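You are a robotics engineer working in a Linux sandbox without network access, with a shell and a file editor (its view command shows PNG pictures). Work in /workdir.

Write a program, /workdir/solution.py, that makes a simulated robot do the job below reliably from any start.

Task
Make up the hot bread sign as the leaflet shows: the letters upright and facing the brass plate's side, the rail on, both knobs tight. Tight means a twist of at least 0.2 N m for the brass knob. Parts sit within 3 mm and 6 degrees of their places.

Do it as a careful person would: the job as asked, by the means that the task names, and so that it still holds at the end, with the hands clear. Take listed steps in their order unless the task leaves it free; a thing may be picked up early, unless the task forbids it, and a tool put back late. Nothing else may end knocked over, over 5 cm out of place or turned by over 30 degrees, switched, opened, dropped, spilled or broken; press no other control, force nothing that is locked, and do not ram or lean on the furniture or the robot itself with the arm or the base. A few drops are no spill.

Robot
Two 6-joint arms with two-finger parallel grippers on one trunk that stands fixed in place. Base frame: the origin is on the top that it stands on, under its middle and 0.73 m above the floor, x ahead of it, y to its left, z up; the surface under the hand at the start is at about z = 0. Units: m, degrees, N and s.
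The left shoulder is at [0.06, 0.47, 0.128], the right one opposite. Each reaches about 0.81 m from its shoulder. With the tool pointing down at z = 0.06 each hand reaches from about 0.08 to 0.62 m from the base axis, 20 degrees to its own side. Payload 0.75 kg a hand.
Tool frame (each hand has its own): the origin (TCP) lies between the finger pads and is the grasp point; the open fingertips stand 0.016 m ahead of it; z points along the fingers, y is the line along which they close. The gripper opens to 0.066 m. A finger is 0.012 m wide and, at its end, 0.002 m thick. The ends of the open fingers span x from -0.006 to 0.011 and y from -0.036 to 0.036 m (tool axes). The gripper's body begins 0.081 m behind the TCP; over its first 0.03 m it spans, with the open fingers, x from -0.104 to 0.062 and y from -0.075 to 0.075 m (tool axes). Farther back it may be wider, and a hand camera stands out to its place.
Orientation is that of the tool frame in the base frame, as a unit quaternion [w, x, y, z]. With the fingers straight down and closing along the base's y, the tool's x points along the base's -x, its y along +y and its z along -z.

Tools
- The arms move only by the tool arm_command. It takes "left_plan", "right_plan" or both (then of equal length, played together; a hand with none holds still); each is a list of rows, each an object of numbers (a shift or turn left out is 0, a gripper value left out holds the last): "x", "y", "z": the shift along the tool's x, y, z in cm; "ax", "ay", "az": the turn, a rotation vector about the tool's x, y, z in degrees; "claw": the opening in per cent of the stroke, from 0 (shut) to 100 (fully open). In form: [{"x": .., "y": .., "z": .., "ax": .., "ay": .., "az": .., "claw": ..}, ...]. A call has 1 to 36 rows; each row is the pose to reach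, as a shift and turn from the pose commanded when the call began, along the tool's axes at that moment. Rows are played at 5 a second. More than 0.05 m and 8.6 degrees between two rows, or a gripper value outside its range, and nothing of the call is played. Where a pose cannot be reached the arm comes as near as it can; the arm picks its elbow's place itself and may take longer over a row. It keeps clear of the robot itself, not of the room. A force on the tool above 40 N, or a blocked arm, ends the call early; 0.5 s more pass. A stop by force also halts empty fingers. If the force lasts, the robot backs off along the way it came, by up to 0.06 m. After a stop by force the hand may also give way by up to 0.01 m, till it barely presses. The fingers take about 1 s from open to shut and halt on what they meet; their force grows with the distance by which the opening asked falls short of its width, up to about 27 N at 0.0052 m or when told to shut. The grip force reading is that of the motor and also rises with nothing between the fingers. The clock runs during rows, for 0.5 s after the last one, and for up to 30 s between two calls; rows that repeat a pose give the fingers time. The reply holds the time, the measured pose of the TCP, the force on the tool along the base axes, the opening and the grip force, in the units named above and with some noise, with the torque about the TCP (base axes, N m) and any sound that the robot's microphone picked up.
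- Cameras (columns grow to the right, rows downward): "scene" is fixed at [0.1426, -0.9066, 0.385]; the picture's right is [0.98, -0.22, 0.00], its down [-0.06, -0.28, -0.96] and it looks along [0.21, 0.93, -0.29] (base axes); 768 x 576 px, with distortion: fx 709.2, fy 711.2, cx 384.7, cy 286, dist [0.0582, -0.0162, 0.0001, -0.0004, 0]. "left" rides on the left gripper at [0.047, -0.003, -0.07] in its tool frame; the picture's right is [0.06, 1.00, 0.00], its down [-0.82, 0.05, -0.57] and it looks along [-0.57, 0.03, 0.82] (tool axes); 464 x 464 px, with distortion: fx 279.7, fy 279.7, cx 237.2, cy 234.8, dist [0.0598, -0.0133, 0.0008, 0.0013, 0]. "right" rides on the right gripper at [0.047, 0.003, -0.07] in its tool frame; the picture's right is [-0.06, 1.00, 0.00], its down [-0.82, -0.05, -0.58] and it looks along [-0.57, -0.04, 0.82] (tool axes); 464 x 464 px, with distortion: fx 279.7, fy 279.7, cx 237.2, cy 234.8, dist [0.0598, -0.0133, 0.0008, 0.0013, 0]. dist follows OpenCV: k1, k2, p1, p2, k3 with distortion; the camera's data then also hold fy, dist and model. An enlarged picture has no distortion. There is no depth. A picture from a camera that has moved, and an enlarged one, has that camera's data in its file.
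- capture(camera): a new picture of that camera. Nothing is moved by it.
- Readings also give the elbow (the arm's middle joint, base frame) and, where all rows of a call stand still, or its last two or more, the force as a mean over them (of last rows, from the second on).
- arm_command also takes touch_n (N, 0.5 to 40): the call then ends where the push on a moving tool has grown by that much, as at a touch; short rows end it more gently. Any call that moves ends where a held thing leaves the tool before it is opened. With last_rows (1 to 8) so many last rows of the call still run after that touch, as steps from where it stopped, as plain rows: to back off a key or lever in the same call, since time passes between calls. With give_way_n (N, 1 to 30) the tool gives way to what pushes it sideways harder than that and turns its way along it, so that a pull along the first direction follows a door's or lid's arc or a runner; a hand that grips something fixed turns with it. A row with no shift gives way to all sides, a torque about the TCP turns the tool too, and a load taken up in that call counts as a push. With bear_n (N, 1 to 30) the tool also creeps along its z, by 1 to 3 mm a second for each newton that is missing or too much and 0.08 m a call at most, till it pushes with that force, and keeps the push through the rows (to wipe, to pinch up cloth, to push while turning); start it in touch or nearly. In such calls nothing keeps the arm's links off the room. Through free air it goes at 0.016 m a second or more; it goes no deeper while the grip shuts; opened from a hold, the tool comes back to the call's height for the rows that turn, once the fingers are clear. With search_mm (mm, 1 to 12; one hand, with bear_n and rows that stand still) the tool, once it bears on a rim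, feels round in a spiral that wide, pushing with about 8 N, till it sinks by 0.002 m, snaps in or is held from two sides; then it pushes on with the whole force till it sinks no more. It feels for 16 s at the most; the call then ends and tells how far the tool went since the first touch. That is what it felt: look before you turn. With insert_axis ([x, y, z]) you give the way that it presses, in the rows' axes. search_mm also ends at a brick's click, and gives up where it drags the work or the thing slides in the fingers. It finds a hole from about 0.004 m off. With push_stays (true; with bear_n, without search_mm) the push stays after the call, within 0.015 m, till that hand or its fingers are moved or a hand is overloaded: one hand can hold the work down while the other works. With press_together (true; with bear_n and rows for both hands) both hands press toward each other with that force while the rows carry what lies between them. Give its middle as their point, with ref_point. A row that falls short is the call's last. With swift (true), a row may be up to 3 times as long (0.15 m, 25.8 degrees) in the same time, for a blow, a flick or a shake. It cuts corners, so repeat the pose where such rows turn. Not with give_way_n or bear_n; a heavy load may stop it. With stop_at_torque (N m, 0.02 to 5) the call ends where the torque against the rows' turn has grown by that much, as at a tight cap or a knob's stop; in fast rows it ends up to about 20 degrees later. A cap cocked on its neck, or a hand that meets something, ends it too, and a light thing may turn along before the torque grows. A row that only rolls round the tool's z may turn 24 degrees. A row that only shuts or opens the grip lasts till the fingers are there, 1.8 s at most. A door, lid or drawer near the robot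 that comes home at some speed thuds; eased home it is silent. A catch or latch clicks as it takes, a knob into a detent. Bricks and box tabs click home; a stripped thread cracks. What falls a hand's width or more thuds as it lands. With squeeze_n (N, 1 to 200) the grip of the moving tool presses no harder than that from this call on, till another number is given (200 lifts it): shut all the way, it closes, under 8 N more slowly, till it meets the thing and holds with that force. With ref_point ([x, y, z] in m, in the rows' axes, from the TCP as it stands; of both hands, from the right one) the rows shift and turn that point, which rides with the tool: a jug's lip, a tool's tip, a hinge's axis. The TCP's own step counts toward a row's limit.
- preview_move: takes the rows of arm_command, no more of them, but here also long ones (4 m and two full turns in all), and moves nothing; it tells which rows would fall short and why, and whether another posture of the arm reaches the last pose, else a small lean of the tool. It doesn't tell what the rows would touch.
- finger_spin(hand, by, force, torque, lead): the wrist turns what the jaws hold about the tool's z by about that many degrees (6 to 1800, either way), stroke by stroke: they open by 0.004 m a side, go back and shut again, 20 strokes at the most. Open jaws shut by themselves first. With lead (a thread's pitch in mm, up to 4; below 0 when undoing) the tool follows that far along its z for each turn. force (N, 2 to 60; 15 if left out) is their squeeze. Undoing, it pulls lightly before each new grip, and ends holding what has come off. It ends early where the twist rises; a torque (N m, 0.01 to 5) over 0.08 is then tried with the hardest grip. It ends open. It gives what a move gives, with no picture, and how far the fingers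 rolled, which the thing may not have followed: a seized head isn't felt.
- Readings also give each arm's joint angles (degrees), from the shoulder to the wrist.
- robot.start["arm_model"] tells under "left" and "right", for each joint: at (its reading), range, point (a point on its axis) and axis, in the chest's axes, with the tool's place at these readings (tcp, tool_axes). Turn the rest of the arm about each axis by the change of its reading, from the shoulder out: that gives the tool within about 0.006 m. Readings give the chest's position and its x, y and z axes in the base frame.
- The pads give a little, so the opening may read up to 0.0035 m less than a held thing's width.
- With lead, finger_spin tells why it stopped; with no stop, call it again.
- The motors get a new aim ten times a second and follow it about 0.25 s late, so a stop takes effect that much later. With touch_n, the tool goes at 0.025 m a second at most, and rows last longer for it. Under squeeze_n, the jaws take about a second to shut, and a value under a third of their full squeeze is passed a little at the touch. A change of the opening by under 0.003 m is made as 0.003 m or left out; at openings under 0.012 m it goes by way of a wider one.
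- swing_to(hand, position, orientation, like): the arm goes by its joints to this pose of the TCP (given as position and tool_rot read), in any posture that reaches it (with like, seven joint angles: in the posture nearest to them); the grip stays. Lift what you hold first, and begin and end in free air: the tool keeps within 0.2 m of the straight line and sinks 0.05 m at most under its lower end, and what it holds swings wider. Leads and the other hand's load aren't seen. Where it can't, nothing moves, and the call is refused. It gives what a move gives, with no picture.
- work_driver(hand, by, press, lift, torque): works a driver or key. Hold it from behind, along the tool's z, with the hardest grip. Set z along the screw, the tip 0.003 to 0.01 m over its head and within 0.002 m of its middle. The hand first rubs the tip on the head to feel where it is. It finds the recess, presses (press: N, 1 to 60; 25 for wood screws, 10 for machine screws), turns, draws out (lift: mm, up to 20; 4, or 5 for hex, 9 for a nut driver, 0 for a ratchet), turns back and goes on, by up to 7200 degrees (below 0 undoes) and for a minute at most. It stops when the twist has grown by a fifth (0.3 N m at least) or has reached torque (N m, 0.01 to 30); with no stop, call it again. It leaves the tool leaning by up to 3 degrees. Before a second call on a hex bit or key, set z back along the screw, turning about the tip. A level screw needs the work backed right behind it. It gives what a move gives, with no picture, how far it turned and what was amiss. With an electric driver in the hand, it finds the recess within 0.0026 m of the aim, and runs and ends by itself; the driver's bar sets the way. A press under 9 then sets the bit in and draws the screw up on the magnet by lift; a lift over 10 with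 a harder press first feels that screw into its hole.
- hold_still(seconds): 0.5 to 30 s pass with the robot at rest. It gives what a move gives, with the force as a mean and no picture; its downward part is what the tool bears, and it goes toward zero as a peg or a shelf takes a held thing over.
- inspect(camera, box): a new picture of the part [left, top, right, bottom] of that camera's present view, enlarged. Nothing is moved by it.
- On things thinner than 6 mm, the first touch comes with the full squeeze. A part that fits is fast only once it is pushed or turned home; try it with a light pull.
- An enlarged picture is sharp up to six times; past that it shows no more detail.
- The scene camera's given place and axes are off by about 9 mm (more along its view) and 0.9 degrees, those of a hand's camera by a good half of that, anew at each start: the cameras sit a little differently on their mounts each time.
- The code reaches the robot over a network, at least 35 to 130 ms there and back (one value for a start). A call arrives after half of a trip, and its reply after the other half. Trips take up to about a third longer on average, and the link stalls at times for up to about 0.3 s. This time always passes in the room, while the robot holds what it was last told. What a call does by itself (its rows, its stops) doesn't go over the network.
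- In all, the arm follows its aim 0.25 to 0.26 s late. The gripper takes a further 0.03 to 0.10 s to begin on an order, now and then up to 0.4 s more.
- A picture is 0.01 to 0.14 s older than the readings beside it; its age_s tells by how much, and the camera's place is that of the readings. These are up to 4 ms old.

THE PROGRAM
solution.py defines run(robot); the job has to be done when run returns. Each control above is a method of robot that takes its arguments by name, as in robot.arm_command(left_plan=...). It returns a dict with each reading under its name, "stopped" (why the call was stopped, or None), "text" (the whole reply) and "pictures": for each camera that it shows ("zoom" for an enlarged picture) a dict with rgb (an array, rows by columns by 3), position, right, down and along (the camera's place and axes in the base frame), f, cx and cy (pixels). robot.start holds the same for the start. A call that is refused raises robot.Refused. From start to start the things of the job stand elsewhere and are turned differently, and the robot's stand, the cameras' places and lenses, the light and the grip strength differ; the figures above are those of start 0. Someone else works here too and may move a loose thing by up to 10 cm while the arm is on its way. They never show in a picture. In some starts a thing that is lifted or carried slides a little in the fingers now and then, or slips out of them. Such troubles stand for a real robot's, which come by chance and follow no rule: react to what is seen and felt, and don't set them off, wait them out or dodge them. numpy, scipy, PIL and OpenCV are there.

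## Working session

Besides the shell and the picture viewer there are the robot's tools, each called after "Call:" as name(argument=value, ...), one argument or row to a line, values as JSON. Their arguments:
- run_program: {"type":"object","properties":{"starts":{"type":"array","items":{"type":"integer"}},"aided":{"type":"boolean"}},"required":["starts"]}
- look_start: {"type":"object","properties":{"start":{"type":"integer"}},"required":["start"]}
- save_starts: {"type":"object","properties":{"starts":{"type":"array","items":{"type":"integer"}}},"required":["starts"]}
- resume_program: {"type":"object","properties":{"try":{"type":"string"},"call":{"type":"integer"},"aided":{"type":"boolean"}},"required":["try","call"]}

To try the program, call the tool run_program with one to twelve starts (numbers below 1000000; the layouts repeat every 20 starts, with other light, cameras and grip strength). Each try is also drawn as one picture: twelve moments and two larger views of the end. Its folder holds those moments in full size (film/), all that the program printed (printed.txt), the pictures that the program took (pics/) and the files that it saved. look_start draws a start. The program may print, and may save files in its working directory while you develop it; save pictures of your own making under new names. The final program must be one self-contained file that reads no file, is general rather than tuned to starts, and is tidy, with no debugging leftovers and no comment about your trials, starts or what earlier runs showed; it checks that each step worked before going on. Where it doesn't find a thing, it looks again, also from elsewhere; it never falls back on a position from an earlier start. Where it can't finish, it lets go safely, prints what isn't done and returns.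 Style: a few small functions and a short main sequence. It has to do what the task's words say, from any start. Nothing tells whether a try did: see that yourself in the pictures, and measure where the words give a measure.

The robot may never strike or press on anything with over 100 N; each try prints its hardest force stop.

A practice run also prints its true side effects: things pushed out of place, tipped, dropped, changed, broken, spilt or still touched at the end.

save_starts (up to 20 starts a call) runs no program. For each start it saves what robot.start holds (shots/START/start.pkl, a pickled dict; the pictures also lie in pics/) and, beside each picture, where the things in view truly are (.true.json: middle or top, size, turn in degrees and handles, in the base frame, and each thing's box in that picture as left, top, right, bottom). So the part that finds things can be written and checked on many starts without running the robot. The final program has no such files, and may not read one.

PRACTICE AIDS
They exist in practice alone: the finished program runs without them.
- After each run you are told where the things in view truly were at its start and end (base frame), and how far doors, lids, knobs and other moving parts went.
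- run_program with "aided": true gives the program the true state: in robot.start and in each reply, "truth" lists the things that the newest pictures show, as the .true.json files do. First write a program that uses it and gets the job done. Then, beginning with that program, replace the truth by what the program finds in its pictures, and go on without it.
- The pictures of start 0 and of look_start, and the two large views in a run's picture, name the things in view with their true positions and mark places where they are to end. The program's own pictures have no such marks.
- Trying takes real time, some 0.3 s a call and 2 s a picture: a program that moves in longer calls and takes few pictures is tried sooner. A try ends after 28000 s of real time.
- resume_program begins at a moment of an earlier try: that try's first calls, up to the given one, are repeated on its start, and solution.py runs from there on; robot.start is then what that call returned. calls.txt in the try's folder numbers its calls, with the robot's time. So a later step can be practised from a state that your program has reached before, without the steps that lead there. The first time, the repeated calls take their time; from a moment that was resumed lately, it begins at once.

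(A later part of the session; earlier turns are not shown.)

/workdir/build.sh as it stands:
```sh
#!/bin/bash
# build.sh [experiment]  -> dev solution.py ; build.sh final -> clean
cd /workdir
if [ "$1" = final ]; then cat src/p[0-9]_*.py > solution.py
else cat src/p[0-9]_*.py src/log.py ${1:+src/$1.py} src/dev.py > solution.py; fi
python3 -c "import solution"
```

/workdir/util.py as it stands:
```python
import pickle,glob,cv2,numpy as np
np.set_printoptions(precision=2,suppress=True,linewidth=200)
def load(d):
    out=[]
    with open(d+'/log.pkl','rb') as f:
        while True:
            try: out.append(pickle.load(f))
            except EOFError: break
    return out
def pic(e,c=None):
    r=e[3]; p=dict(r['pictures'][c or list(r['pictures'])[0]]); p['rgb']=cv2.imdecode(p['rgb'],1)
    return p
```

```bash
cd /workdir && cat src/p5_plan.py src/p6_find.py
```

```text
# ---------------------------------------------------------------- planning

LIMITS = rad([(-115, -85, -88, -150, -95, -165), (115, 66, 80, 150, 120, 165)])
CARRY_HEIGHT = 0.195


def excess(value, easy, most):
    """A cost that is nil up to the easy value, one at the most that will do and endless beyond."""
    part = np.maximum((value - easy) / (most - easy), 0)
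    return np.where(part > 1, np.inf, part**2)


def span(part, grip):
    """The part's width between the fingers."""
    return round(float(part.shape.size[np.abs(grip[:3, 1]).argmax()]), 3)


def opening_for(part, grip):
    return min(span(part, grip) + 0.018, 0.038)


def clearance(shape, T, obstacles):
    gaps = [0.05]
    for other, place in obstacles.items():
        D = inv(place) @ T
        if norm(apply(D, shape.middle) - other.shape.middle) < (norm(shape.size) + norm(other.shape.size)) / 2:
            gaps += [other.shape.gaps(apply(D, shape.points)).min(), shape.gaps(apply(inv(D), other.shape.points)).min()]
    return min(gaps)


def strain(side, T, obstacles, opening=STROKE, lift=np.eye(4)):
    """How awkward a tool pose is; endless where it is out of reach or too near something."""
    cost = excess(max(norm(wrist(side, T)), norm(wrist(side, lift @ T))), 0.51, 0.572)
    cost += excess(apply(T, PALM)[:, 2].min(), 0.03, 0.008) + 6 * (1 + T[2, 2])
    if cost < np.inf:
        cost += excess(inverse(side, T), 0.6 * LIMITS, LIMITS).sum()
    if cost < np.inf:
        cost += excess(clearance(hand_shape(opening), T, obstacles), 0.02, 0.0015)
    return float(cost)


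def effort(part, hold, T, obstacles):
    """The strain of holding a part at T."""
    return sum(strain(side, T @ grip, obstacles, opening_for(part, grip), part.lift) for side, grip in hold.items())


def picking_effort(world, part, hold, obstacles):
    """The effort of a hold where the part lies. Holds that have failed, or that leave the fingers little play, count more."""
    cost = effort(part, hold, part.pose(), obstacles) + sum(hold is failed for failed in part.failed_holds)
    cost += 3 * any(span(part, grip) > 0.03 for grip in hold.values())
    for arm in world.rig.arms:
        near = cost < np.inf and arm.side in hold and norm(part.centre() - shoulder(arm.side)) < 0.26
        if near and not world.rig.clears_body(arm, part.pose() @ hold[arm.side]):
            return np.inf
    return cost


def free_spots(part, obstacles):
    """Poses on the table between the arms where the part may be put down, each with a cost."""
    spots = []
    places = np.array(list(product(range(90, 440, 15), range(-150, 151, 15), [0]))) * MM
    far = np.max([norm(places - shoulder(side), axis=1) for side in SIDE], axis=0)
    for yaw, rest in product(range(0, 360, 30), part.rests[:1]):
        T = turn(z=yaw) @ rest
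        points = places[:, None] + apply(T, part.shape.points[::3])
        room = np.min([other.shape.gaps(apply(inv(P), points)).min(1) for other, P in obstacles.items()], axis=0)
        costs = excess(room, 0.04, 0.008) + 2 * far
        for _ in range(6):
            k = costs.argmin()
            spots.append((costs[k], pose(places[k]) @ T))
            costs[norm(places - places[k], axis=1) < 0.04] = np.inf
    return spots


def cheapest(options, extra):
    """Of options that begin with a cost, the best one once extra(option) is added to that; None if none will do."""
    best, least = None, np.inf
    for option in sorted(options, key=lambda option: option[0]):
        cost = option[0] + extra(option) if option[0] < least else np.inf
        if cost < least:
            best, least = (cost, *option[1:]), cost
    return best


def ways_to(part, holds, goals, obstacles):
    """For each hold that gets the part to one of the goals: the cost, the hold and the best goal."""
    found = [(hold, cheapest(goals, lambda goal: effort(part, hold, goal[1], obstacles))) for hold in holds]
    return [(goal[0], hold, goal[1]) for hold, goal in found if goal]


def route(world, part):
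    """How to hold the part and where to take it next: to one of its seats, or else to a stop on the way there."""
    obstacles = world.poses(but=part)
    ways = ways_to(part, part.seating_holds, [(0, world.base.pose() @ seat) for seat in part.seats], obstacles)
    for stops in range(3):
        way = cheapest(ways, lambda way: picking_effort(world, part, way[1], obstacles))
        if way:
            return way[1], way[2], stops
        onward = [(cost, T, cheapest(ways, lambda way: effort(part, way[1], T, obstacles)))
                  for cost, T in free_spots(part, obstacles) if cost < np.inf]
        ways = ways_to(part, part.holds, [(cost + way[0], T) for cost, T, way in onward if way], obstacles)
    return None


def meeting(world, part):
    """How one hand picks up a part that is not upright, how the other takes it over, and where."""
    obstacles, options = world.poses(but=part), []
    places = [shift(x, 0, 235) @ turn(x=roll) @ turn(z=yaw)
              for x, roll, yaw in product((250, 290), (-90, -45, 45, 90), range(0, 360, 90 if part.tumbles else 180))]
    for (first, second), (giver, taker) in product(part.handovers * int(part.pose()[2, 2] < 0.8), permutations(SIDE)):
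        cost = picking_effort(world, part, {giver: first}, obstacles)
        options += [(cost, {giver: first}, {taker: second}, T) for T in places]
    best = cheapest(options, lambda option: effort(part, option[1] | option[2], option[3], obstacles))
    return best and best[1:]


def slide(world, part):
    """How to hold a part that is hemmed in, and where to slide it along the table so that it can be lifted."""
    obstacles, start, goals = world.poses(but=part), part.pose(), []
    least = min(clearance(part.shape, start, obstacles), 0.008) - 0.002
    holds = part.holds + holds_of(first for first, _ in part.handovers)
    for along, across in product(range(-180, 181, 60), (-60, -15, 0, 15, 60)):
        T = pose(apply(turn(z=heading(start)), (along * MM, across * MM, 0))) @ start
        gaps = [clearance(part.shape, between(start, T, k / 6), obstacles) for k in range(1, 7)]
        if min(gaps) > least and part.centre()[2] < 0.02:
            goals.append((min(effort(part, hold, T, obstacles) for hold in holds) - 20 * np.mean(gaps), T))
    ways = ways_to(part, part.dragging_holds, goals, obstacles)
    best = cheapest(ways, lambda way: picking_effort(world, part, way[1], obstacles))
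    return best and best[1:]


# ---------------------------------------------------------------- getting about

def raised(arm, T):
    """The tip pose T, lifted as far as it takes to pass over everything and drawn in to stay within reach."""
    tool = T @ inv(arm.grip.value)
    tool[2, 3] = max(tool[2, 3], CARRY_HEIGHT)
    return forward(arm.side, inverse(arm.side, tool, 0.57)) @ arm.grip.value


def fly(rig, arm, T, **options):
    if arm.way(raised(arm, arm.tip())) > 0.02:
        rig.move([arm], raised(arm, arm.tip()), step=25)
    rig.sweep(arm, raised(arm, T), **options)


def park(rig, but=()):
    for arm in rig.arms:
        T = downward(260, 490 * SIDE[arm.side], 300, 0) @ arm.grip.value
        if arm not in but and arm.way(T) > 0.05:
            fly(rig, arm, T)


def gaze(world, point, yaws, arms=None, height=400, slants=range(6, 60, 10), off_axis=16, cost=lambda eye: 0):
    """Takes a picture of a point, looking toward one of the yaws at one of the slants; None if no hand can."""
    obstacles, options = {thing: T for thing, T in world.poses().items() if not isinstance(thing.holder, Arm)}, []
    for arm, yaw, slant in product(arms or world.rig.arms, yaws, slants):
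        eye = pose((*point[:2], height * MM)) @ turn(z=yaw) @ shift(x=(point[2] / MM - height) * np.tan(rad(slant)))
        T = eye @ downward(0, 0, 0, 0, slant - off_axis) @ shift(-47, 0, 70)
        options.append((cost(eye[:3, 3]) + arm.way(T @ arm.grip.value), arm, T))
    best = cheapest(options, lambda option: strain(option[1].side, option[2], obstacles))
    if best is None:
        return None
    _, arm, T = best
    park(world.rig, but=[arm])
    fly(world.rig, arm, T @ arm.grip.value, opening=None if arm.load else STROKE)
    return world.look(arm)


# ---------------------------------------------------------------- finding things

CELL = 4
TABLE = np.stack(np.meshgrid(np.arange(-100, 760, CELL), np.arange(-720, 720, CELL), 0, indexing="ij"), -1)[:, :, 0] * MM
LOOKOUTS = [(260, 60, 0), (260, 400, 0), (480, 380, 0), (480, 80, -15), (60, 230, -75), (330, 60, -90),
            (380, 520, -75), (450, 250, -75), (200, 330, 60), (150, 0, -30)]


def patch_filter(length, width, yaw):
    """Weights that reward a patch of this size and fine its colour round about."""
    reach = int(np.hypot(length, width) / 2 / CELL) + 6
    x, y = np.mgrid[-reach:reach + 1, -reach:reach + 1] * CELL
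    c, s = np.cos(rad(yaw)), np.sin(rad(yaw))
    outside = np.maximum(np.abs(c * x + s * y) - length / 2, np.abs(c * y - s * x) - width / 2)
    inner, ring = outside < 0, (outside > 6) & (outside < 18)
    return (inner / inner.sum() - 0.7 * ring / ring.sum()).astype(np.float32)


def sightings(world, view, thing):
    """The few places where a picture most clearly shows a patch of the thing's size and tint."""
    (length, width, height), (hue, hue_spread, saturation) = thing.patch, thing.tint
    hues, saturations = view.tints()
    likeness = np.exp(-0.5 * ((hues - hue) / hue_spread) ** 2 - 2 * np.log(saturations / saturation) ** 2)
    into_camera = inv(view.camera())
    for other, T in world.poses().items():
        if isinstance(other, (type(thing), Leaflet)) or other is world.base and not thing.astray:
            view.blank(likeness, into_camera @ T, other.shape.points)
    pixels = view.project(into_camera @ shift(z=height), TABLE.reshape(-1, 3)).reshape(*TABLE.shape[:2], 2)
    top = cv2.remap((likeness - 0.15) * view.clear, pixels.astype(np.float32), None, cv2.INTER_LINEAR)
    yaws = np.linspace(0, 180, length // 7, endpoint=False)
    scores = np.array([cv2.filter2D(top, -1, patch_filter(length, width, yaw), borderType=cv2.BORDER_CONSTANT)
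                       for yaw in yaws])
    best, side = scores.max(0), length // CELL // 2 * 2 + 1
    peaks = np.argwhere((best > 0.2) & (best == cv2.dilate(best, np.ones((min(side, 21),) * 2))))
    return [pose(TABLE[i, j]) @ turn(z=yaws[scores[:, i, j].argmax()])
            for i, j in sorted(peaks, key=lambda peak: -best[tuple(peak)])[:3]]


def lay(world, thing, T, views):
    """Puts a thing near T and fits it in each of the pictures in turn."""
    world.put(thing, None, T, thing.slack(30, 10) + ASKEW * thing.astray)
    fits, scatter = [], spread((max(5, 30 * thing.shape.size[0]), 5, 5 if thing.astray else 0.01), (0.01, 0.01, 4))
    for view in views:
        fit, accept = world.fit(view, thing, None if fits else scatter)
        accept()
        fits.append(fit)
    return fits


def recognise(world, thing, place, views):
    """Tries each way in which the thing may lie at a place. It is kept there if two pictures bear it out."""
    undo, others, trials = world.belief.checkpoint(), world.poses(), []
    for T in thing.stances(place):
        fits = lay(world, thing, T, views)
        shares = [fit.share * (fit.count > 30) for fit in fits]
        whole = max(v.shows(v.project(inv(v.camera()) @ thing.pose(), thing.shape.points)).mean() for v in views) > 0.7
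        good = min(shares) > thing.least_share - 0.1 and (len(views) == 1 or whole and max(shares) > thing.least_share)
        trials.append((sum(map(evidence, fits)), good and (thing.astray or clearance(thing.shape, thing.pose(), others) > -0.006), T))
        undo()
        world.put(thing, None, None)
    _, good, T = max(trials, key=lambda trial: trial[0])
    if good and len(views) > 1:
        lay(world, thing, T, views)
    return good


def apart(eye, views):
    return sum(excess(norm(eye - view.camera()[:3, 3]), 0.18, 0.12) for view in views)


def spot(world, view, thing):
    """Seeks a thing in a picture. It counts as found once a second one, best taken from broadside, agrees."""

    def cost(eye):
        return apart(eye, [view]) + 10 * thing.shape.size[0] * abs(apply(inv(place), eye)[0])

    for place in [thing.last_pose] * thing.astray + sightings(world, view, thing):
        if recognise(world, thing, place, [view]):
            second = gaze(world, apply(place, (0, 0, thing.patch[2] * MM)), ANY_YAW, cost=cost)
            if second and (recognise(world, thing, place, [view, second]) or any(
                    recognise(world, thing, other, [second, view]) for other in sightings(world, second, thing))):
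                return


def find(world, things):
    """Looks over the table from one lookout after another until all of the things are found."""
    lookouts = [(thing.last_pose[:3, 3] * (1, 1, 0), ANY_YAW, None) for thing in things
                if not thing.known() and thing.last_pose is not None]
    for batch, arm in product((LOOKOUTS[:4], LOOKOUTS[4:]), world.rig.arms):
        s = SIDE[arm.side]
        lookouts += [((x * MM, s * y * MM, 0), [s * yaw + d for d in (-20, 0, 20)], [arm]) for x, y, yaw in batch]
    for lookout in lookouts:
        missing = [thing for thing in things if not thing.known()]
        view = gaze(world, *lookout) if missing else None
        for thing in missing if view else ():
            spot(world, view, thing)


def calibrate(world, arm):
    """Looks at the base from three sides, which shows up the errors of the arm's readings."""
    s, seen = SIDE[arm.side], 0
    for offset, yaw, height in ((0.05, 0, 340), (0.1, -90, 280), (0.12, -165, 280)):
        view = gaze(world, world.base.centre() + (0, s * offset, 0), [s * yaw + d for d in (-15, 0, 15)], [arm], height)
        seen += bool(view and world.sees(view, world.base))
    if not seen:
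        raise Trouble(f"the {arm.side} camera does not see the base")


def enlarged(world, view, point, width):
    """A new picture of so many mm round a point in the view."""
    into_camera, most = inv(view.camera()), min(view.clear.shape)
    half = min(most, width * MM * view.focal[0] / apply(into_camera, point)[2]) / 2
    centre = view.project(into_camera, [point])[0].clip(half, most - half)
    return world.look(view.arm, [int(value) for value in (*centre - half, *centre + half)])


def examine(world, part):
    """Looks closely from three sides at how a small part has come to lie."""
    centre, views = part.centre(), []
    for yaw in (-60, 60, 180):
        view = gaze(world, centre, range(yaw, yaw + 90, 30), height=280, slants=(20, 30, 40), off_axis=28,
                    cost=lambda eye: 5 * world.hidden(centre, eye, but=part))
        if view:
            world.sees(view, world.base)
            views.append(enlarged(world, view, centre, 170))
    long_axis = part.pose()[:3, 0 if abs(part.pose()[2, 2]) > 0.9 else 2]
    place = pose((*centre[:2], max(0, centre[2] - part.shape.middle[2])), (0, 0, np.arctan2(long_axis[1], long_axis[0])))
    world.lose(part)
    if not recognise(world, part, place, views) or not part.known():
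        raise Trouble(f"cannot tell how the {part.name} lies")
    part.astray = False


def close_up(world, thing, face, width):
    """An enlarged picture of a face, which looks toward its -y; None if it cannot be seen."""
    normal, middle = -face[:3, 1], apply(face, (0, -0.002, 0))

    def cost(eye):
        facing = normal @ (eye - middle) / norm(eye - middle)
        return np.inf if world.hidden(middle, eye) else 2 * excess(facing, 0.75, 0.35)

    yaws = [heading(face) + side + d for side in (90, 270) for d in (-40, -20, 0, 20, 40)]
    view = gaze(world, middle, yaws, height=280, slants=(30, 38, 46), off_axis=33, cost=cost)
    return enlarged(world, view, middle, 1.2 * width) if view and world.sees(view, thing) else None


def squared_up(view, face, size):
    """A face as if seen from the front, at two pixels a mm."""
    z, x = np.mgrid[size[1]:-size[1]:-1, -size[0]:size[0]] * 0.5 * MM
    pixels = view.project(inv(view.camera()) @ face, np.c_[x.ravel(), np.zeros(x.size), z.ravel()])
    return view.colours(pixels.reshape(*x.shape, 2))


def orient(world, thing):
    """Settles which way round a thing lies. Where no face in sight has the mark, a hidden one has."""
    ratings = []
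    for flip in thing.flips:
        view = close_up(world, thing, thing.pose() @ flip @ thing.face, thing.face_size[0])
        ratings.append(thing.marked(squared_up(view, thing.pose() @ flip @ thing.face, thing.face_size)) if view else 1)
    if max(ratings) < 1:
        raise Trouble(f"cannot tell which way round the {thing.name} lies")
    world.put(thing, None, thing.pose() @ thing.flips[np.argmax(ratings)], thing.slack(1, 0.3))
    thing.oriented = ratings.count(max(ratings)) == 1


def locate(world, things):
    """Finds those of the things whose places are not known, and which way round they lie."""
    find(world, things)
    for thing in things:
        if not thing.known():
            raise Trouble(f"the {thing.name} is nowhere to be seen")
        if thing.astray:
            examine(world, thing)
        if not thing.oriented:
            orient(world, thing)


def letter_likeness(rgb, letter):
    """How well a picture of a tile's face agrees with a letter, up to 1."""
    ink = np.zeros((320, 224), np.uint8)
    cv2.polylines(ink, [np.reshape(line, (-1, 2)) * (8, -8) + (112, 188) for line in STROKES[letter]], False, 255, 34)
    grey = cv2.GaussianBlur(rgb.mean(2), (0, 0), 0.8) + 1
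    dark = 1 - grey / cv2.morphologyEx(grey, cv2.MORPH_CLOSE, np.ones((21, 21)))
    ink = cv2.resize(ink, None, fx=0.25, fy=0.25, interpolation=cv2.INTER_AREA)
    return cv2.matchTemplate(dark, ink.astype(np.float32), cv2.TM_CCOEFF_NORMED).max()


def read_letter(view, tile):
    rgb = squared_up(view, tile.pose() @ tile.face, tile.face_size)
    likeness, letter = max((letter_likeness(rgb, letter), letter) for letter in STROKES)
    return letter if likeness > 0.75 else None


def read_rack(world, rack):
    """Reads the tiles in a rack, from other sides too where one is unclear."""
    for aside in (0, 25, -25):
        unread = [tile for tile in world.tiles if tile.holder is rack and not tile.letter]
        view = close_up(world, rack, rack.pose() @ shift(z=52) @ turn(z=aside), 150) if unread else None
        for tile in unread if view else ():
            tile.letter = read_letter(view, tile)
```

```bash
cd /workdir && cat src/p7_job.py; echo ------; cat src/e17.py; echo -----; cat src/dev.py src/log.py
```

```text
# ---------------------------------------------------------------- handling parts

GENTLY = dict(push=(0, 0, 0))


def watch(world, arm, thing):
    """Measures where a thing is now, and makes sure that it has not been moved."""
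    before, view = apply(thing.pose(), thing.shape.points), world.look(arm)
    if not world.sees(view, thing) or norm(apply(thing.pose(), thing.shape.points) - before, axis=1).max() > 0.008:
        raise Trouble(f"the {thing.name} is no longer where it was")


def gripping(arm):
    return abs(arm.width - span(arm.load, inv(arm.grip.value))) < 0.003


def check_grip(arms):
    if not all(map(gripping, arms)):
        raise Trouble(f"the fingers do not hold the {arms[0].load.name}")


def reach(world, part, hold):
    """Brings the open fingers round a part, looking at it on the way."""
    rig, landmark = world.rig, part.holder if isinstance(part.holder, Rack) else part
    arms = [arm for arm in rig.arms if arm.side in hold]
    park(rig, but=[arms[0], part.holder])
    for arm in arms:
        grip = hold[arm.side]
        arm.grip = Unknown(inv(grip))
        fly(rig, arm, part.pose() @ grip @ shift(z=-90) @ inv(grip), opening=opening_for(part, grip))
        watch(world, arm, landmark)
    rig.back(arms, 35, part.pose())
    for arm in arms:
        watch(world, arm, landmark)
    rig.settle(arms, part.pose(), (1, 1, 1.5))
    return arms


def shut(world, arms, part):
    """Shuts the fingers on a part, which centres it between them."""
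    world.rig.stay(arms, opening=0)
    T = part.pose()
    world.belief.fix(part.place)
    for arm in arms:
        off = (inv(arm.pose()) @ T @ inv(arm.grip.value))[:3, 3]
        arm.load, arm.grip = part, Unknown(pose(off * (1, 0, 1)) @ arm.grip.value)
        part.holder, part.place = arm, arm.grip
        world.doubt(part, spread((1, 0.6, 1), (1, 1.5, 0.7)))
    check_grip(arms)


def let_go(world, arms):
    world.rig.stay(arms, opening=opening_for(arms[0].load, inv(arms[0].grip.value)))
    for arm in arms:
        world.belief.fix(arm.grip)
        arm.load = None


def leave(world, arms, part):
    """Draws the open fingers back from a part and checks that it has stayed."""
    world.rig.back(arms, 40)
    for arm in arms:
        watch(world, arm, part)


def take(world, part, hold):
    """Grips a part, lifts it clear and measures how it sits in the fingers."""
    arms = reach(world, part, hold)
    shut(world, arms, part)
    if isinstance(part, Knob):  # which may lie right under an arm's shoulder
        world.rig.back(arms, 70, **GENTLY)
    else:
        world.rig.lift(arms, shift(z=25), 5, **GENTLY)
        world.rig.lift(arms, shift(z=-25) @ part.lift)
    check_grip(arms)
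    for arm in arms:
        world.sees(world.look(arm), part)
    return arms


def carry(rig, arms, T):
    if len(arms) == 1:
        fly(rig, arms[0], T)
    rig.move(arms, T)
    check_grip(arms)


def set_down(world, arms, T):
    rig, part = world.rig, arms[0].load
    carry(rig, arms, part.lift @ T)
    for above in (part.lift, shift(z=15)):
        rig.settle(arms, above @ T, 4)
        for arm in arms:
            view = world.look(arm)
            world.sees(view, world.base)
            world.sees(view, part)
    rig.settle(arms, shift(z=4) @ T, 1.5)
    rig.move(arms, shift(z=-2) @ T, 1.5, **GENTLY)
    let_go(world, arms)
    world.put(part, None, T, part.slack(2, 2))
    leave(world, arms, part)


def put_aside(world, arms):
    """Stands the part on a free spot; the rail may also go on its rest."""
    part, hold = arms[0].load, {arm.side: inv(arm.grip.value) for arm in arms}
    obstacles = world.poses(but=part)
    spots = free_spots(part, obstacles)
    if part is world.rail and world.rest.known():
        spots += [(0, world.rest.pose() @ shift(z=REST_TOP) @ turn(z=yaw)) for yaw in (0, 180)]
    spot = cheapest(spots, lambda spot: effort(part, hold, spot[1], obstacles)
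                    + min(effort(part, next_hold, spot[1], obstacles) for next_hold in part.seating_holds))
    if spot is None:
        raise Trouble(f"there is no room to put the {part.name} down")
    set_down(world, arms, spot[1])


def drag(world, part, hold, T):
    arms = reach(world, part, hold)
    shut(world, arms, part)
    world.rig.move(arms, shift(z=1) @ T, 6, **GENTLY)
    let_go(world, arms)
    world.put(part, None, T, PUSHED)
    world.rig.back(arms, 60)
    world.sees(world.look(arms[0]), part)


def turn_upright(world, part, first, second, T):
    """One hand lifts a part that lies on its side or back. The other takes it over by its top and puts it down."""
    rig, lying = world.rig, part.pose()
    giver = take(world, part, first)
    carry(rig, giver, rolled(T, lying))
    rig.move(giver, T)
    taker = reach(world, part, second)
    shut(world, taker, part)
    let_go(world, giver)
    rig.back(giver, 90)
    park(rig, but=taker)
    rig.move(taker, rolled(T, np.eye(4)))
    put_aside(world, taker)


# ---------------------------------------------------------------- making up the sign

NUDGES = [(s * x, s * y) for x, y in ((0, 0), (1.4, 0), (0, 1.2), (1.4, 1.2), (1.4, -1.2), (2.8, 0)) for s in (-1, 1)]
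JOLTED, SEATED = spread((0.5, 0.5, 0), (0, 0, 0.2)), spread((0.3, 0.3, 0.7), 0.3)
TIGHT = 0.245  # N m, with the wrist's own friction


def insert(world, arms, seat):
    """Lowers the part into its seat in the base. Where it lands on the rim, it is lifted and aimed anew."""
    rig, base, part = world.rig, world.base, arms[0].load

    def mouth(x, y, z):
        return base.pose() @ shift(x, y, z + part.depth) @ seat

    def sunk():
        return min(-arm.miss(mouth(0, 0, 0))[2] for arm in arms)

    def take_aim():
        check_grip(arms)
        world.doubt(base, JOLTED)
        for arm in arms:
            view = world.look(arm)
            world.sees(view, base)
            if part.looseness is not None:
                world.doubt(part, part.looseness)
                world.sees(view, part)

    carry(rig, arms, mouth(0, 0, part.hover))
    world.doubt(base, JOLTED)
    for arm in arms:
        watch(world, arm, base)
    take_aim()
    for nudge in NUDGES:
        rig.settle(arms, mouth(*nudge, 6), (1, 1, 2), tries=2)
        take_aim()
        rig.settle(arms, mouth(*nudge, 2), (part.aim, part.aim, 1.5))
        rig.move(arms, mouth(*nudge, -5.5), 1.5, **GENTLY)
        if sunk() > 3.5:
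            rig.move(arms, mouth(*nudge, -part.depth - 2), 2.5, **GENTLY)
            if sunk() > part.depth - part.leeway:
                return check_grip(arms)
        rig.lift(arms, shift(z=sunk() + 6), 4, **GENTLY)
    raise Trouble(f"the {part.name} does not go in")


def bring(world, part, hold, goal, stops):
    """Takes a part to a stop on the table, or into the base."""
    seat = inv(world.base.pose()) @ goal
    arms = take(world, part, hold)
    if stops:
        set_down(world, arms, goal)
        return
    insert(world, arms, seat)
    let_go(world, arms)
    world.put(part, world.base, seat, SEATED)
    world.doubt(world.base, JOLTED)
    leave(world, arms, part)


def advance(world, part):
    """Takes a part one step toward its seat: rights it, moves it on or slides it free."""
    for planner, action in ((meeting, turn_upright), (route, bring), (slide, drag)):
        if plan := planner(world, part):
            part.failed_holds.append(plan[0])
            action(world, part, *plan)
            part.failed_holds.pop()
            return
    raise Trouble(f"the {part.name} cannot be gripped where it lies")


def sits_in(world, part, seat):
    off = inv(world.base.pose() @ seat) @ part.pose()
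    return norm(off[:2, 3]) < 3 * MM and -9 < off[2, 3] / MM < part.leeway and norm(rotvec(off)) < rad(20)


def install(world, part):
    for _ in range(8):
        locate(world, [world.base, part.root()])
        for seat in part.seats:
            if sits_in(world, part, seat):
                sunk = min(0, (inv(world.base.pose() @ seat) @ part.pose())[2, 3])
                return world.put(part, world.base, seat @ pose((0, 0, sunk)))
        advance(world, part)
    raise Trouble(f"the {part.name} gets no nearer to its seat")


def stroke(rig, arm):
    """Turns the knob, pressing on it, as far as the wrist goes. Where the twist rises, gives three readings of it."""
    twists = []
    rig.stay([arm], opening=0)
    rig.stay([arm], push=(0, 0, -7))
    while arm.q[5] < rad(140) and len(twists) < 3 and arm.width > KNOB.size[0] - 0.0014:
        rig.roll(arm, 8 if twists else 22)
        if twists or arm.torque > 0.18:
            twists.append(arm.torque)
    return twists


def fasten(world, knob):
    """Sets a knob on its post and screws it down, gripping it anew for each stroke, until it is tight on the rail."""
    install(world, knob)
    rig, base, post, firm = world.rig, world.base, knob.place.value[:2, 3], 0
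    hold = min(knob.turning_holds, key=lambda hold: effort(knob, hold, knob.pose(), world.poses(but=knob)))
    world.doubt(knob, SEATED)
    [arm] = reach(world, knob, hold)
    for _ in range(16):
        if not firm or arm.q[5] > rad(60):
            rig.roll(arm, -158 - deg(arm.q[5]))
            rig.anchor([arm])
        place = inv(base.pose()) @ arm.tip()
        world.put(knob, base, pose((*post, knob.place.value[2, 3])) @ turn(z=heading(place)), SEATED)
        world.doubt(base, JOLTED)
        watch(world, arm, knob)
        rig.settle([arm], knob.pose(), (0.6, 0.6, 1.2), tries=4)
        height = arm.tip()[2, 3]
        twists = stroke(rig, arm)
        knob.place.value = shift(z=np.clip((arm.tip()[2, 3] - height) / MM, -0.85, 0)) @ knob.place.value
        rig.stay([arm], opening=opening_for(knob, hold[arm.side]))
        if knob.place.value[2, 3] < (RAIL_TOP + 2.5) * MM:
            firm += sum(twist > TIGHT for twist in twists)
        if firm >= 3:
            return leave(world, [arm], knob)
    raise Trouble("the knob does not come tight")


# ---------------------------------------------------------------- the job

ATTEMPTS = 8


def draw_back(world):
    """Gets the hands away from whatever they touch. A part that is no longer between the fingers is lost."""
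    rig = world.rig
    for arm in rig.arms:
        part = arm.load
        if part and not gripping(arm):
            let_go(world, [arm])
            if not any(other.load is part for other in rig.arms):
                world.lose(part)
        elif not part:
            rig.stay([arm], opening=min(arm.width + 0.01, STROKE))
    rig.back(rig.arms, 50)


def review(world, thing):
    """Seeks a thing anew, unless it is still seen to sit in another one."""
    holding = [arm for arm in world.rig.arms if arm.load is thing]
    if holding:
        put_aside(world, holding)
    views = (gaze(world, thing.centre(), range(yaw, yaw + 120, 30), height=300) for yaw in (-60, 60, 180))
    if thing.known() and not (thing.holder and any(view and world.sees(view, thing) for view in views)):
        world.lose(thing)
    locate(world, [thing.root()])


def persist(world, step, *parts):
    """Does a step. After a failure it frees the hands, looks at the things anew and tries again."""
    for attempt in range(ATTEMPTS):
        try:
            if attempt:
                draw_back(world)
                for thing in dict.fromkeys([*set(parts) & {world.rail}, world.base, *(p.root() for p in parts), *parts]):
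                    review(world, thing)
            return step(world, *parts)
        except Trouble as trouble:
            print("Setback:", trouble)
    raise Trouble("too many setbacks")


def survey(world):
    """Finds the things on the table and reads the letters."""
    locate(world, [world.base])
    for arm in world.rig.arms:
        calibrate(world, arm)
    find(world, [world.leaflet, world.rail, world.rest, *world.racks, *world.knobs])
    locate(world, [world.rail, *world.racks, *world.knobs])
    for rack in world.racks:
        read_rack(world, rack)
    if Counter(WORD) - Counter(tile.letter for tile in world.tiles):
        for rack in world.racks:
            world.lose(rack)
        raise Trouble("some letters were not found")


def set_letters(world):
    persist(world, survey)
    for letter, x in zip(WORD, SLOT_X):
        slot = apply(world.base.pose(), (x * MM, 0, 0))
        tile = min((tile for tile in world.tiles if tile.letter == letter and not tile.seats),
                   key=lambda tile: norm(tile.centre() - slot))
        tile.seats = [shift(x, 0, SLOT_FLOOR)]
        persist(world, install, tile)


def put_rail_on(world):
    persist(world, install, world.rail)


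def screw_knobs_on(world):
    posts = sorted((-POST_X, POST_X), key=lambda x: (world.base.pose() @ shift(x))[1, 3])
    for knob, x in zip(sorted(world.knobs, key=lambda knob: knob.centre()[1]), posts):
        knob.seats = [shift(x, 0, POST_TIP - knob.depth) @ turn(z=yaw) for yaw in ANY_YAW]
        persist(world, fasten, knob)


def stand_down(world):
    """Puts down whatever the hands still hold and takes them clear."""
    holding = [arm for arm in world.rig.arms if arm.load]
    with suppress(Trouble):
        if holding:
            put_aside(world, holding)
    with suppress(Trouble):
        draw_back(world)
        park(world.rig)


def run(robot):
    world = World(robot)
    to_do = {"the letters": set_letters, "the rail": put_rail_on, "the knobs": screw_knobs_on}
    try:
        for name, step in list(to_do.items()):
            step(world)
            del to_do[name]
    except Trouble as trouble:
        print(f"Not done: {', '.join(to_do)} ({trouble}).")
    stand_down(world)
------


def run(robot):
    world = World(robot); rig = world.rig
    rng = np.random.default_rng(int(robot.start['pictures']['left']['rgb'].sum() % 100000))
    persist(world, survey)
    parts = [world.tiles[k] for k in rng.permutation(12)[:2]]; parts.insert(1, world.knobs[0]); parts.append(world.knobs[1])
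    for k, part in enumerate(parts):
        x = POST_X * np.sign(world.base.pose()[1, 0]) * np.sign(part.centre()[1])
        part.seats = [shift(SLOT_X[3 + k], 0, SLOT_FLOOR)] if part.name == 'tile' else [shift(x, 0, POST_TIP - part.depth) @ turn(z=yaw) for yaw in ANY_YAW]
        try:
            hold, goal, stops = route(world, part); start = part.pose()
            arms = take(world, part, hold)
            T = between(start, goal, rng.uniform(.25, 1)); T[:3, :3] = start[:3, :3]
            fly(rig, arms[0], T)
            say('DROP', part.name, fmt(part.pose()))
            let_go(world, arms); world.lose(part); rig.call(robot.hold_still, seconds=3)
            persist(world, install, part)
            print(part.name, 'recovered')
        except Trouble as e: print(part.name, 'FAILED', e)
    stand_down(world)
ATTEMPTS = 2
-----


# DEV ----------------------------------------------------------------
import os, sys
np.set_printoptions(precision=2, suppress=True, linewidth=200)
DEV = dict(robot=None, k=0, out='.', f=None, fits=[], reply=None)
def say(*a):
    if DEV['f'] is None: DEV['f'] = open(DEV['out'] + '/dev.txt', 'w')
    print(DEV['robot'].n, ' '.join(' '.join(map(str, a)).split()).replace('[ ', '['), file=DEV['f'], flush=True)
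def fmt(T): return f"{(T[:3, 3] * 1000).round(1)} {Rotation.from_matrix(T[:3, :3]).as_euler('xyz', True).round(1)}"
def force(arm): return DEV['reply'][arm.side + '_force']
def overlay(view, T, E, k=2):
    if not hasattr(view, 'img'):
        view.img = cv2.resize((255 * (view.rgb[:, :, ::-1] / 255).clip(0, 1) ** 0.7).astype(np.uint8), None, fx=k, fy=k, interpolation=cv2.INTER_CUBIC)
        cs = cv2.findContours(cv2.resize(view.clear, None, fx=k, fy=k), cv2.RETR_LIST, cv2.CHAIN_APPROX_SIMPLE)[0]
        cv2.drawContours(view.img, cs, -1, (255, 128, 0), 1)
    px = view.project(T, E[:, :3]); ok = view.shows(px)
    if ok.sum() > 1:
        h, n, w = view.match(T, E[ok], 2); good = (w > .3) & (norm(h - px[ok], axis=1) < 1.2)
        for (u, v), g in zip((px[ok] + 0.5) * k - 0.5, good): cv2.circle(view.img, (int(round(u)), int(round(v))), 1, (0, 255, 0) if g else (0, 0, 255), -1)
    cv2.imwrite(f"{DEV['out']}/f{getattr(view, 'n', DEV['robot'].n):03d}.jpg", view.img, [1, 80])
_measure = World.measure
def measure(self, view, model, outline, scatter=None):
    t = _time.time(); prior = model(); fit, accept = _measure(self, view, model, outline, scatter)
    DEV['fits'].append(f"{fit.share:.2f}/{fit.count}")
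    def acc():
        if DEV.get('quiet'): return accept()
        DEV['fits'].append('d' + fmt(inv(prior) @ twist(fit.x) @ prior)); accept(); overlay(view, model(), outline(model()))
    return fit, acc
World.measure = measure
_sees = World.sees
def sees(self, view, thing, *a, **k):
    DEV['fits'] = []; r = _sees(self, view, thing, *a, **k)
    if not r: T = inv(view.camera()) @ thing.pose(); overlay(view, T, self.outline(thing, T))
    say(view.arm.side[0], 'sees' if r else 'MISSES', thing.name, *DEV['fits'], '->', fmt(thing.place.value))
    return r
World.sees = sees
_call = Rig.call
def call(self, control, **k):
    r = DEV['reply'] = _call(self, control, **k)
    extra = {a: b for a, b in r.items() if not a.startswith(('left_', 'right_', 'chest', 'left joints', 'right joints')) and a not in ('t', 'text', 'pictures', 'truth', 'arm_model') and b is not None}
    if extra: say('REPLY', extra)
    return r
Rig.call = call
def _trouble(self, *a): Exception.__init__(self, *a); say('TROUBLE', *a)
Trouble.__init__ = _trouble
def calib(arm): say('calib', arm.side, deg(arm.offset.value), deg(arm.flex.value), fmt(arm.mount.value), 'play', fmt(arm.play.value))
_follow = Rig.follow
def follow(self, *a, **k):
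    try: _follow(self, *a, **k)
    except Trouble as e:
        if not (hasattr(type(DEV['robot']), 'replay') and str(e).endswith('None')): raise
Rig.follow = follow
_squared = squared_up
def squared_up(view, face, size):
    im = _squared(view, face, size); DEV['k'] += 1
    cv2.imwrite(f"{DEV['out']}/p{DEV['robot'].n:03d}_{DEV['k']:02d}_{size[0]}.png", im[..., ::-1].astype(np.uint8)); return im
_recognise = recognise
def recognise(world, thing, place, views):
    DEV['fits'] = []; DEV['quiet'] = True; r = _recognise(world, thing, place, views); DEV['quiet'] = False
    if r and len(views) > 1:
        for v in views: T = inv(v.camera()) @ thing.pose(); overlay(v, T, world.outline(thing, T))
    say('recognise', thing.name, len(views), r, *DEV['fits'][:len(views) * len(thing.rests)][:16], fmt(thing.pose() if thing.known() else place)); return r
_look = World.look
def look(self, *a):
    v = _look(self, *a); v.n = DEV['robot'].n; return v
World.look = look
_route = route
def route(world, part):
    t = _time.process_time(); r = _route(world, part)
    if r: say('ROUTE', part.name, getattr(part, 'letter', ''), 'from', fmt(part.pose()), 'stops', r[2], 'to', fmt(r[1]), {k: fmt(g) for k, g in r[0].items()}, round(_time.process_time() - t, 1))
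    return r
_meeting = meeting
def meeting(world, part):
    t = _time.process_time(); r = _meeting(world, part)
    if r: say('MEET', part.name, fmt(part.pose()), {k: (fmt(g), deg(inverse(k, r[2] @ g)).round()) for k, g in (r[0] | r[1]).items()}, fmt(r[2]), round(_time.process_time() - t, 1))
    return r
_slide = slide
def slide(world, part):
    r = _slide(world, part)
    if r: say('SLIDE', part.name, fmt(part.pose()), {k: fmt(g) for k, g in r[0].items()}, fmt(r[1]))
    return r
_stroke = stroke
def stroke(rig, arm):
    DEV['tw'] = []; r = _stroke(rig, arm); say('twists', any(t > TIGHT for t in r), DEV.pop('tw'), arm.width); return r
_move = Rig.move
def move(self, arms, T, step=20, **k):
    _move(self, arms, T, step, **k)
    if 'push' in k: say('PUSH', [(arm.miss(T), force(arm)) for arm in arms])
Rig.move = move
_settle = Rig.settle
def settle(self, arms, T, within, **k):
    n = DEV['robot'].n; _settle(self, arms, T, within, **k); say('settle', DEV['robot'].n - n, [arm.miss(T) for arm in arms])
Rig.settle = settle
_roll = Rig.roll
def roll(self, arm, d):
    _roll(self, arm, d); DEV.setdefault('tw', []).append(round(arm.torque * 100))
Rig.roll = roll
_let_go = let_go
def let_go(world, arms, *a, **k):
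    say('let go at', fmt(inv(world.base.pose()) @ arms[0].tip()) if world.base.known() else '', [(arm.width, force(arm)) for arm in arms], DEV.pop('tw', '')); _let_go(world, arms, *a, **k)
_read_rack = read_rack
def read_rack(world, rack):
    _read_rack(world, rack); say('LETTERS', [t.letter for t in world.tiles if t.holder is rack])
    if rack is world.racks[1]:
        for t in world.things[1:9]: say('FOUND', t.name, fmt(t.pose()) if t.known() else None)
_run = run
def run(robot):
    DEV['robot'] = robot if hasattr(type(robot), 'replay') else Logged(robot)
    t = _time.time(); c = _time.process_time()
    try: _run(DEV['robot'])
    finally: say('END real', round(_time.time() - t), 'cpu', round(_time.process_time() - c))
import pickle, time as _time
class Logged:
    def __init__(s, robot):
        s.r = robot; s.start = robot.start; s.Refused = robot.Refused; s.n = 0
        s.f = open('log.pkl', 'wb'); s.put('start', {}, robot.start)
    def put(s, name, kw, r):
        q = dict(r); q['pictures'] = {c: {k: (v if k != 'rgb' else cv2.imencode('.png', v)[1]) for k, v in p.items()} for c, p in r.get('pictures', {}).items()}
        pickle.dump((s.n, name, kw, q), s.f); s.f.flush()
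    def note(s, name, **kw):
        pickle.dump((s.n, name, kw, {}), s.f); s.f.flush()
    def __getattr__(s, name):
        def call(**kw):
            s.n += 1
            r = getattr(s.r, name)(**kw)
            s.put(name, kw, r)
            return r
        return call
```

```bash
cd /workdir && ./build.sh e17 && cat summ.py | head -60 && cat tr.py && ls
```

```text
import sys,re,glob
for d in sorted(glob.glob(f'runs/{sys.argv[1]}_*')):
    out=[]
    for l in open(d+'/dev.txt'):
        w=l.split()
        if w[1]=='ROUTE':
            t=re.search(r"\{'(\w)\w+': '\[.*?\] \[\S+ (\S+)",l); out.append(f" {w[3] if w[2]=='tile' else w[2]}{t[1]}{abs(float(t[2])):.0f}".rstrip('0')+('>' if 'stops 0' not in l else ''))
        elif w[1] in('MEET','SLIDE'): out.append(' '+w[1])
        elif w[1]=='twists': out.append('T' if w[2]=='True' else 't')
        elif w[1]=='PUSH': out.append('.')
        elif w[1]=='TROUBLE': out.append(f'!({w[0]} {" ".join(w[2:9])})')
        elif len(w)>2 and w[2]=='MISSES': out.append('?')
        elif w[1]=='END': out.append(f' END {w[0]}')
    print(d.split('start')[1],''.join(out))
import sys
from util import *
d,name,a,b=sys.argv[1],sys.argv[2],int(sys.argv[3]),int(sys.argv[4])
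for n,c,kw,r in load(d):
    if a<=n<=b and r:
        t=[(list((np.array(t['centre'])*1000).round(1).tolist()),t['yaw'],t['tilt']) for t in r.get('truth',[]) if name in t['name']]
        s=' '.join(f"{k[0]}{(np.array(r[k+'_position'])*1000).round(1).tolist()} F{r[k+'_force']} w{r[k+'_width']*1000:.1f}" for k in('left','right') if k+'_plan' in kw)
        print(n,c[:3],kw.get('camera',''),s,t or '')
build.sh
crop.py
data.py
ed.py
events.py
fine.py
found.pkl
geo.py
home.py
ins.py
ktilt.py
mock.py
mont.py
old
pecks.py
pics
plan.py
replay.py
runs
shots
slides.py
solution.py
src
start0
summ.py
t_col.py
t_eval.py
t_find.py
t_fingers.py
t_fric.py
t_knob.py
t_leaf.py
t_tone.py
tight.py
tr.py
turns.py
util.py
```

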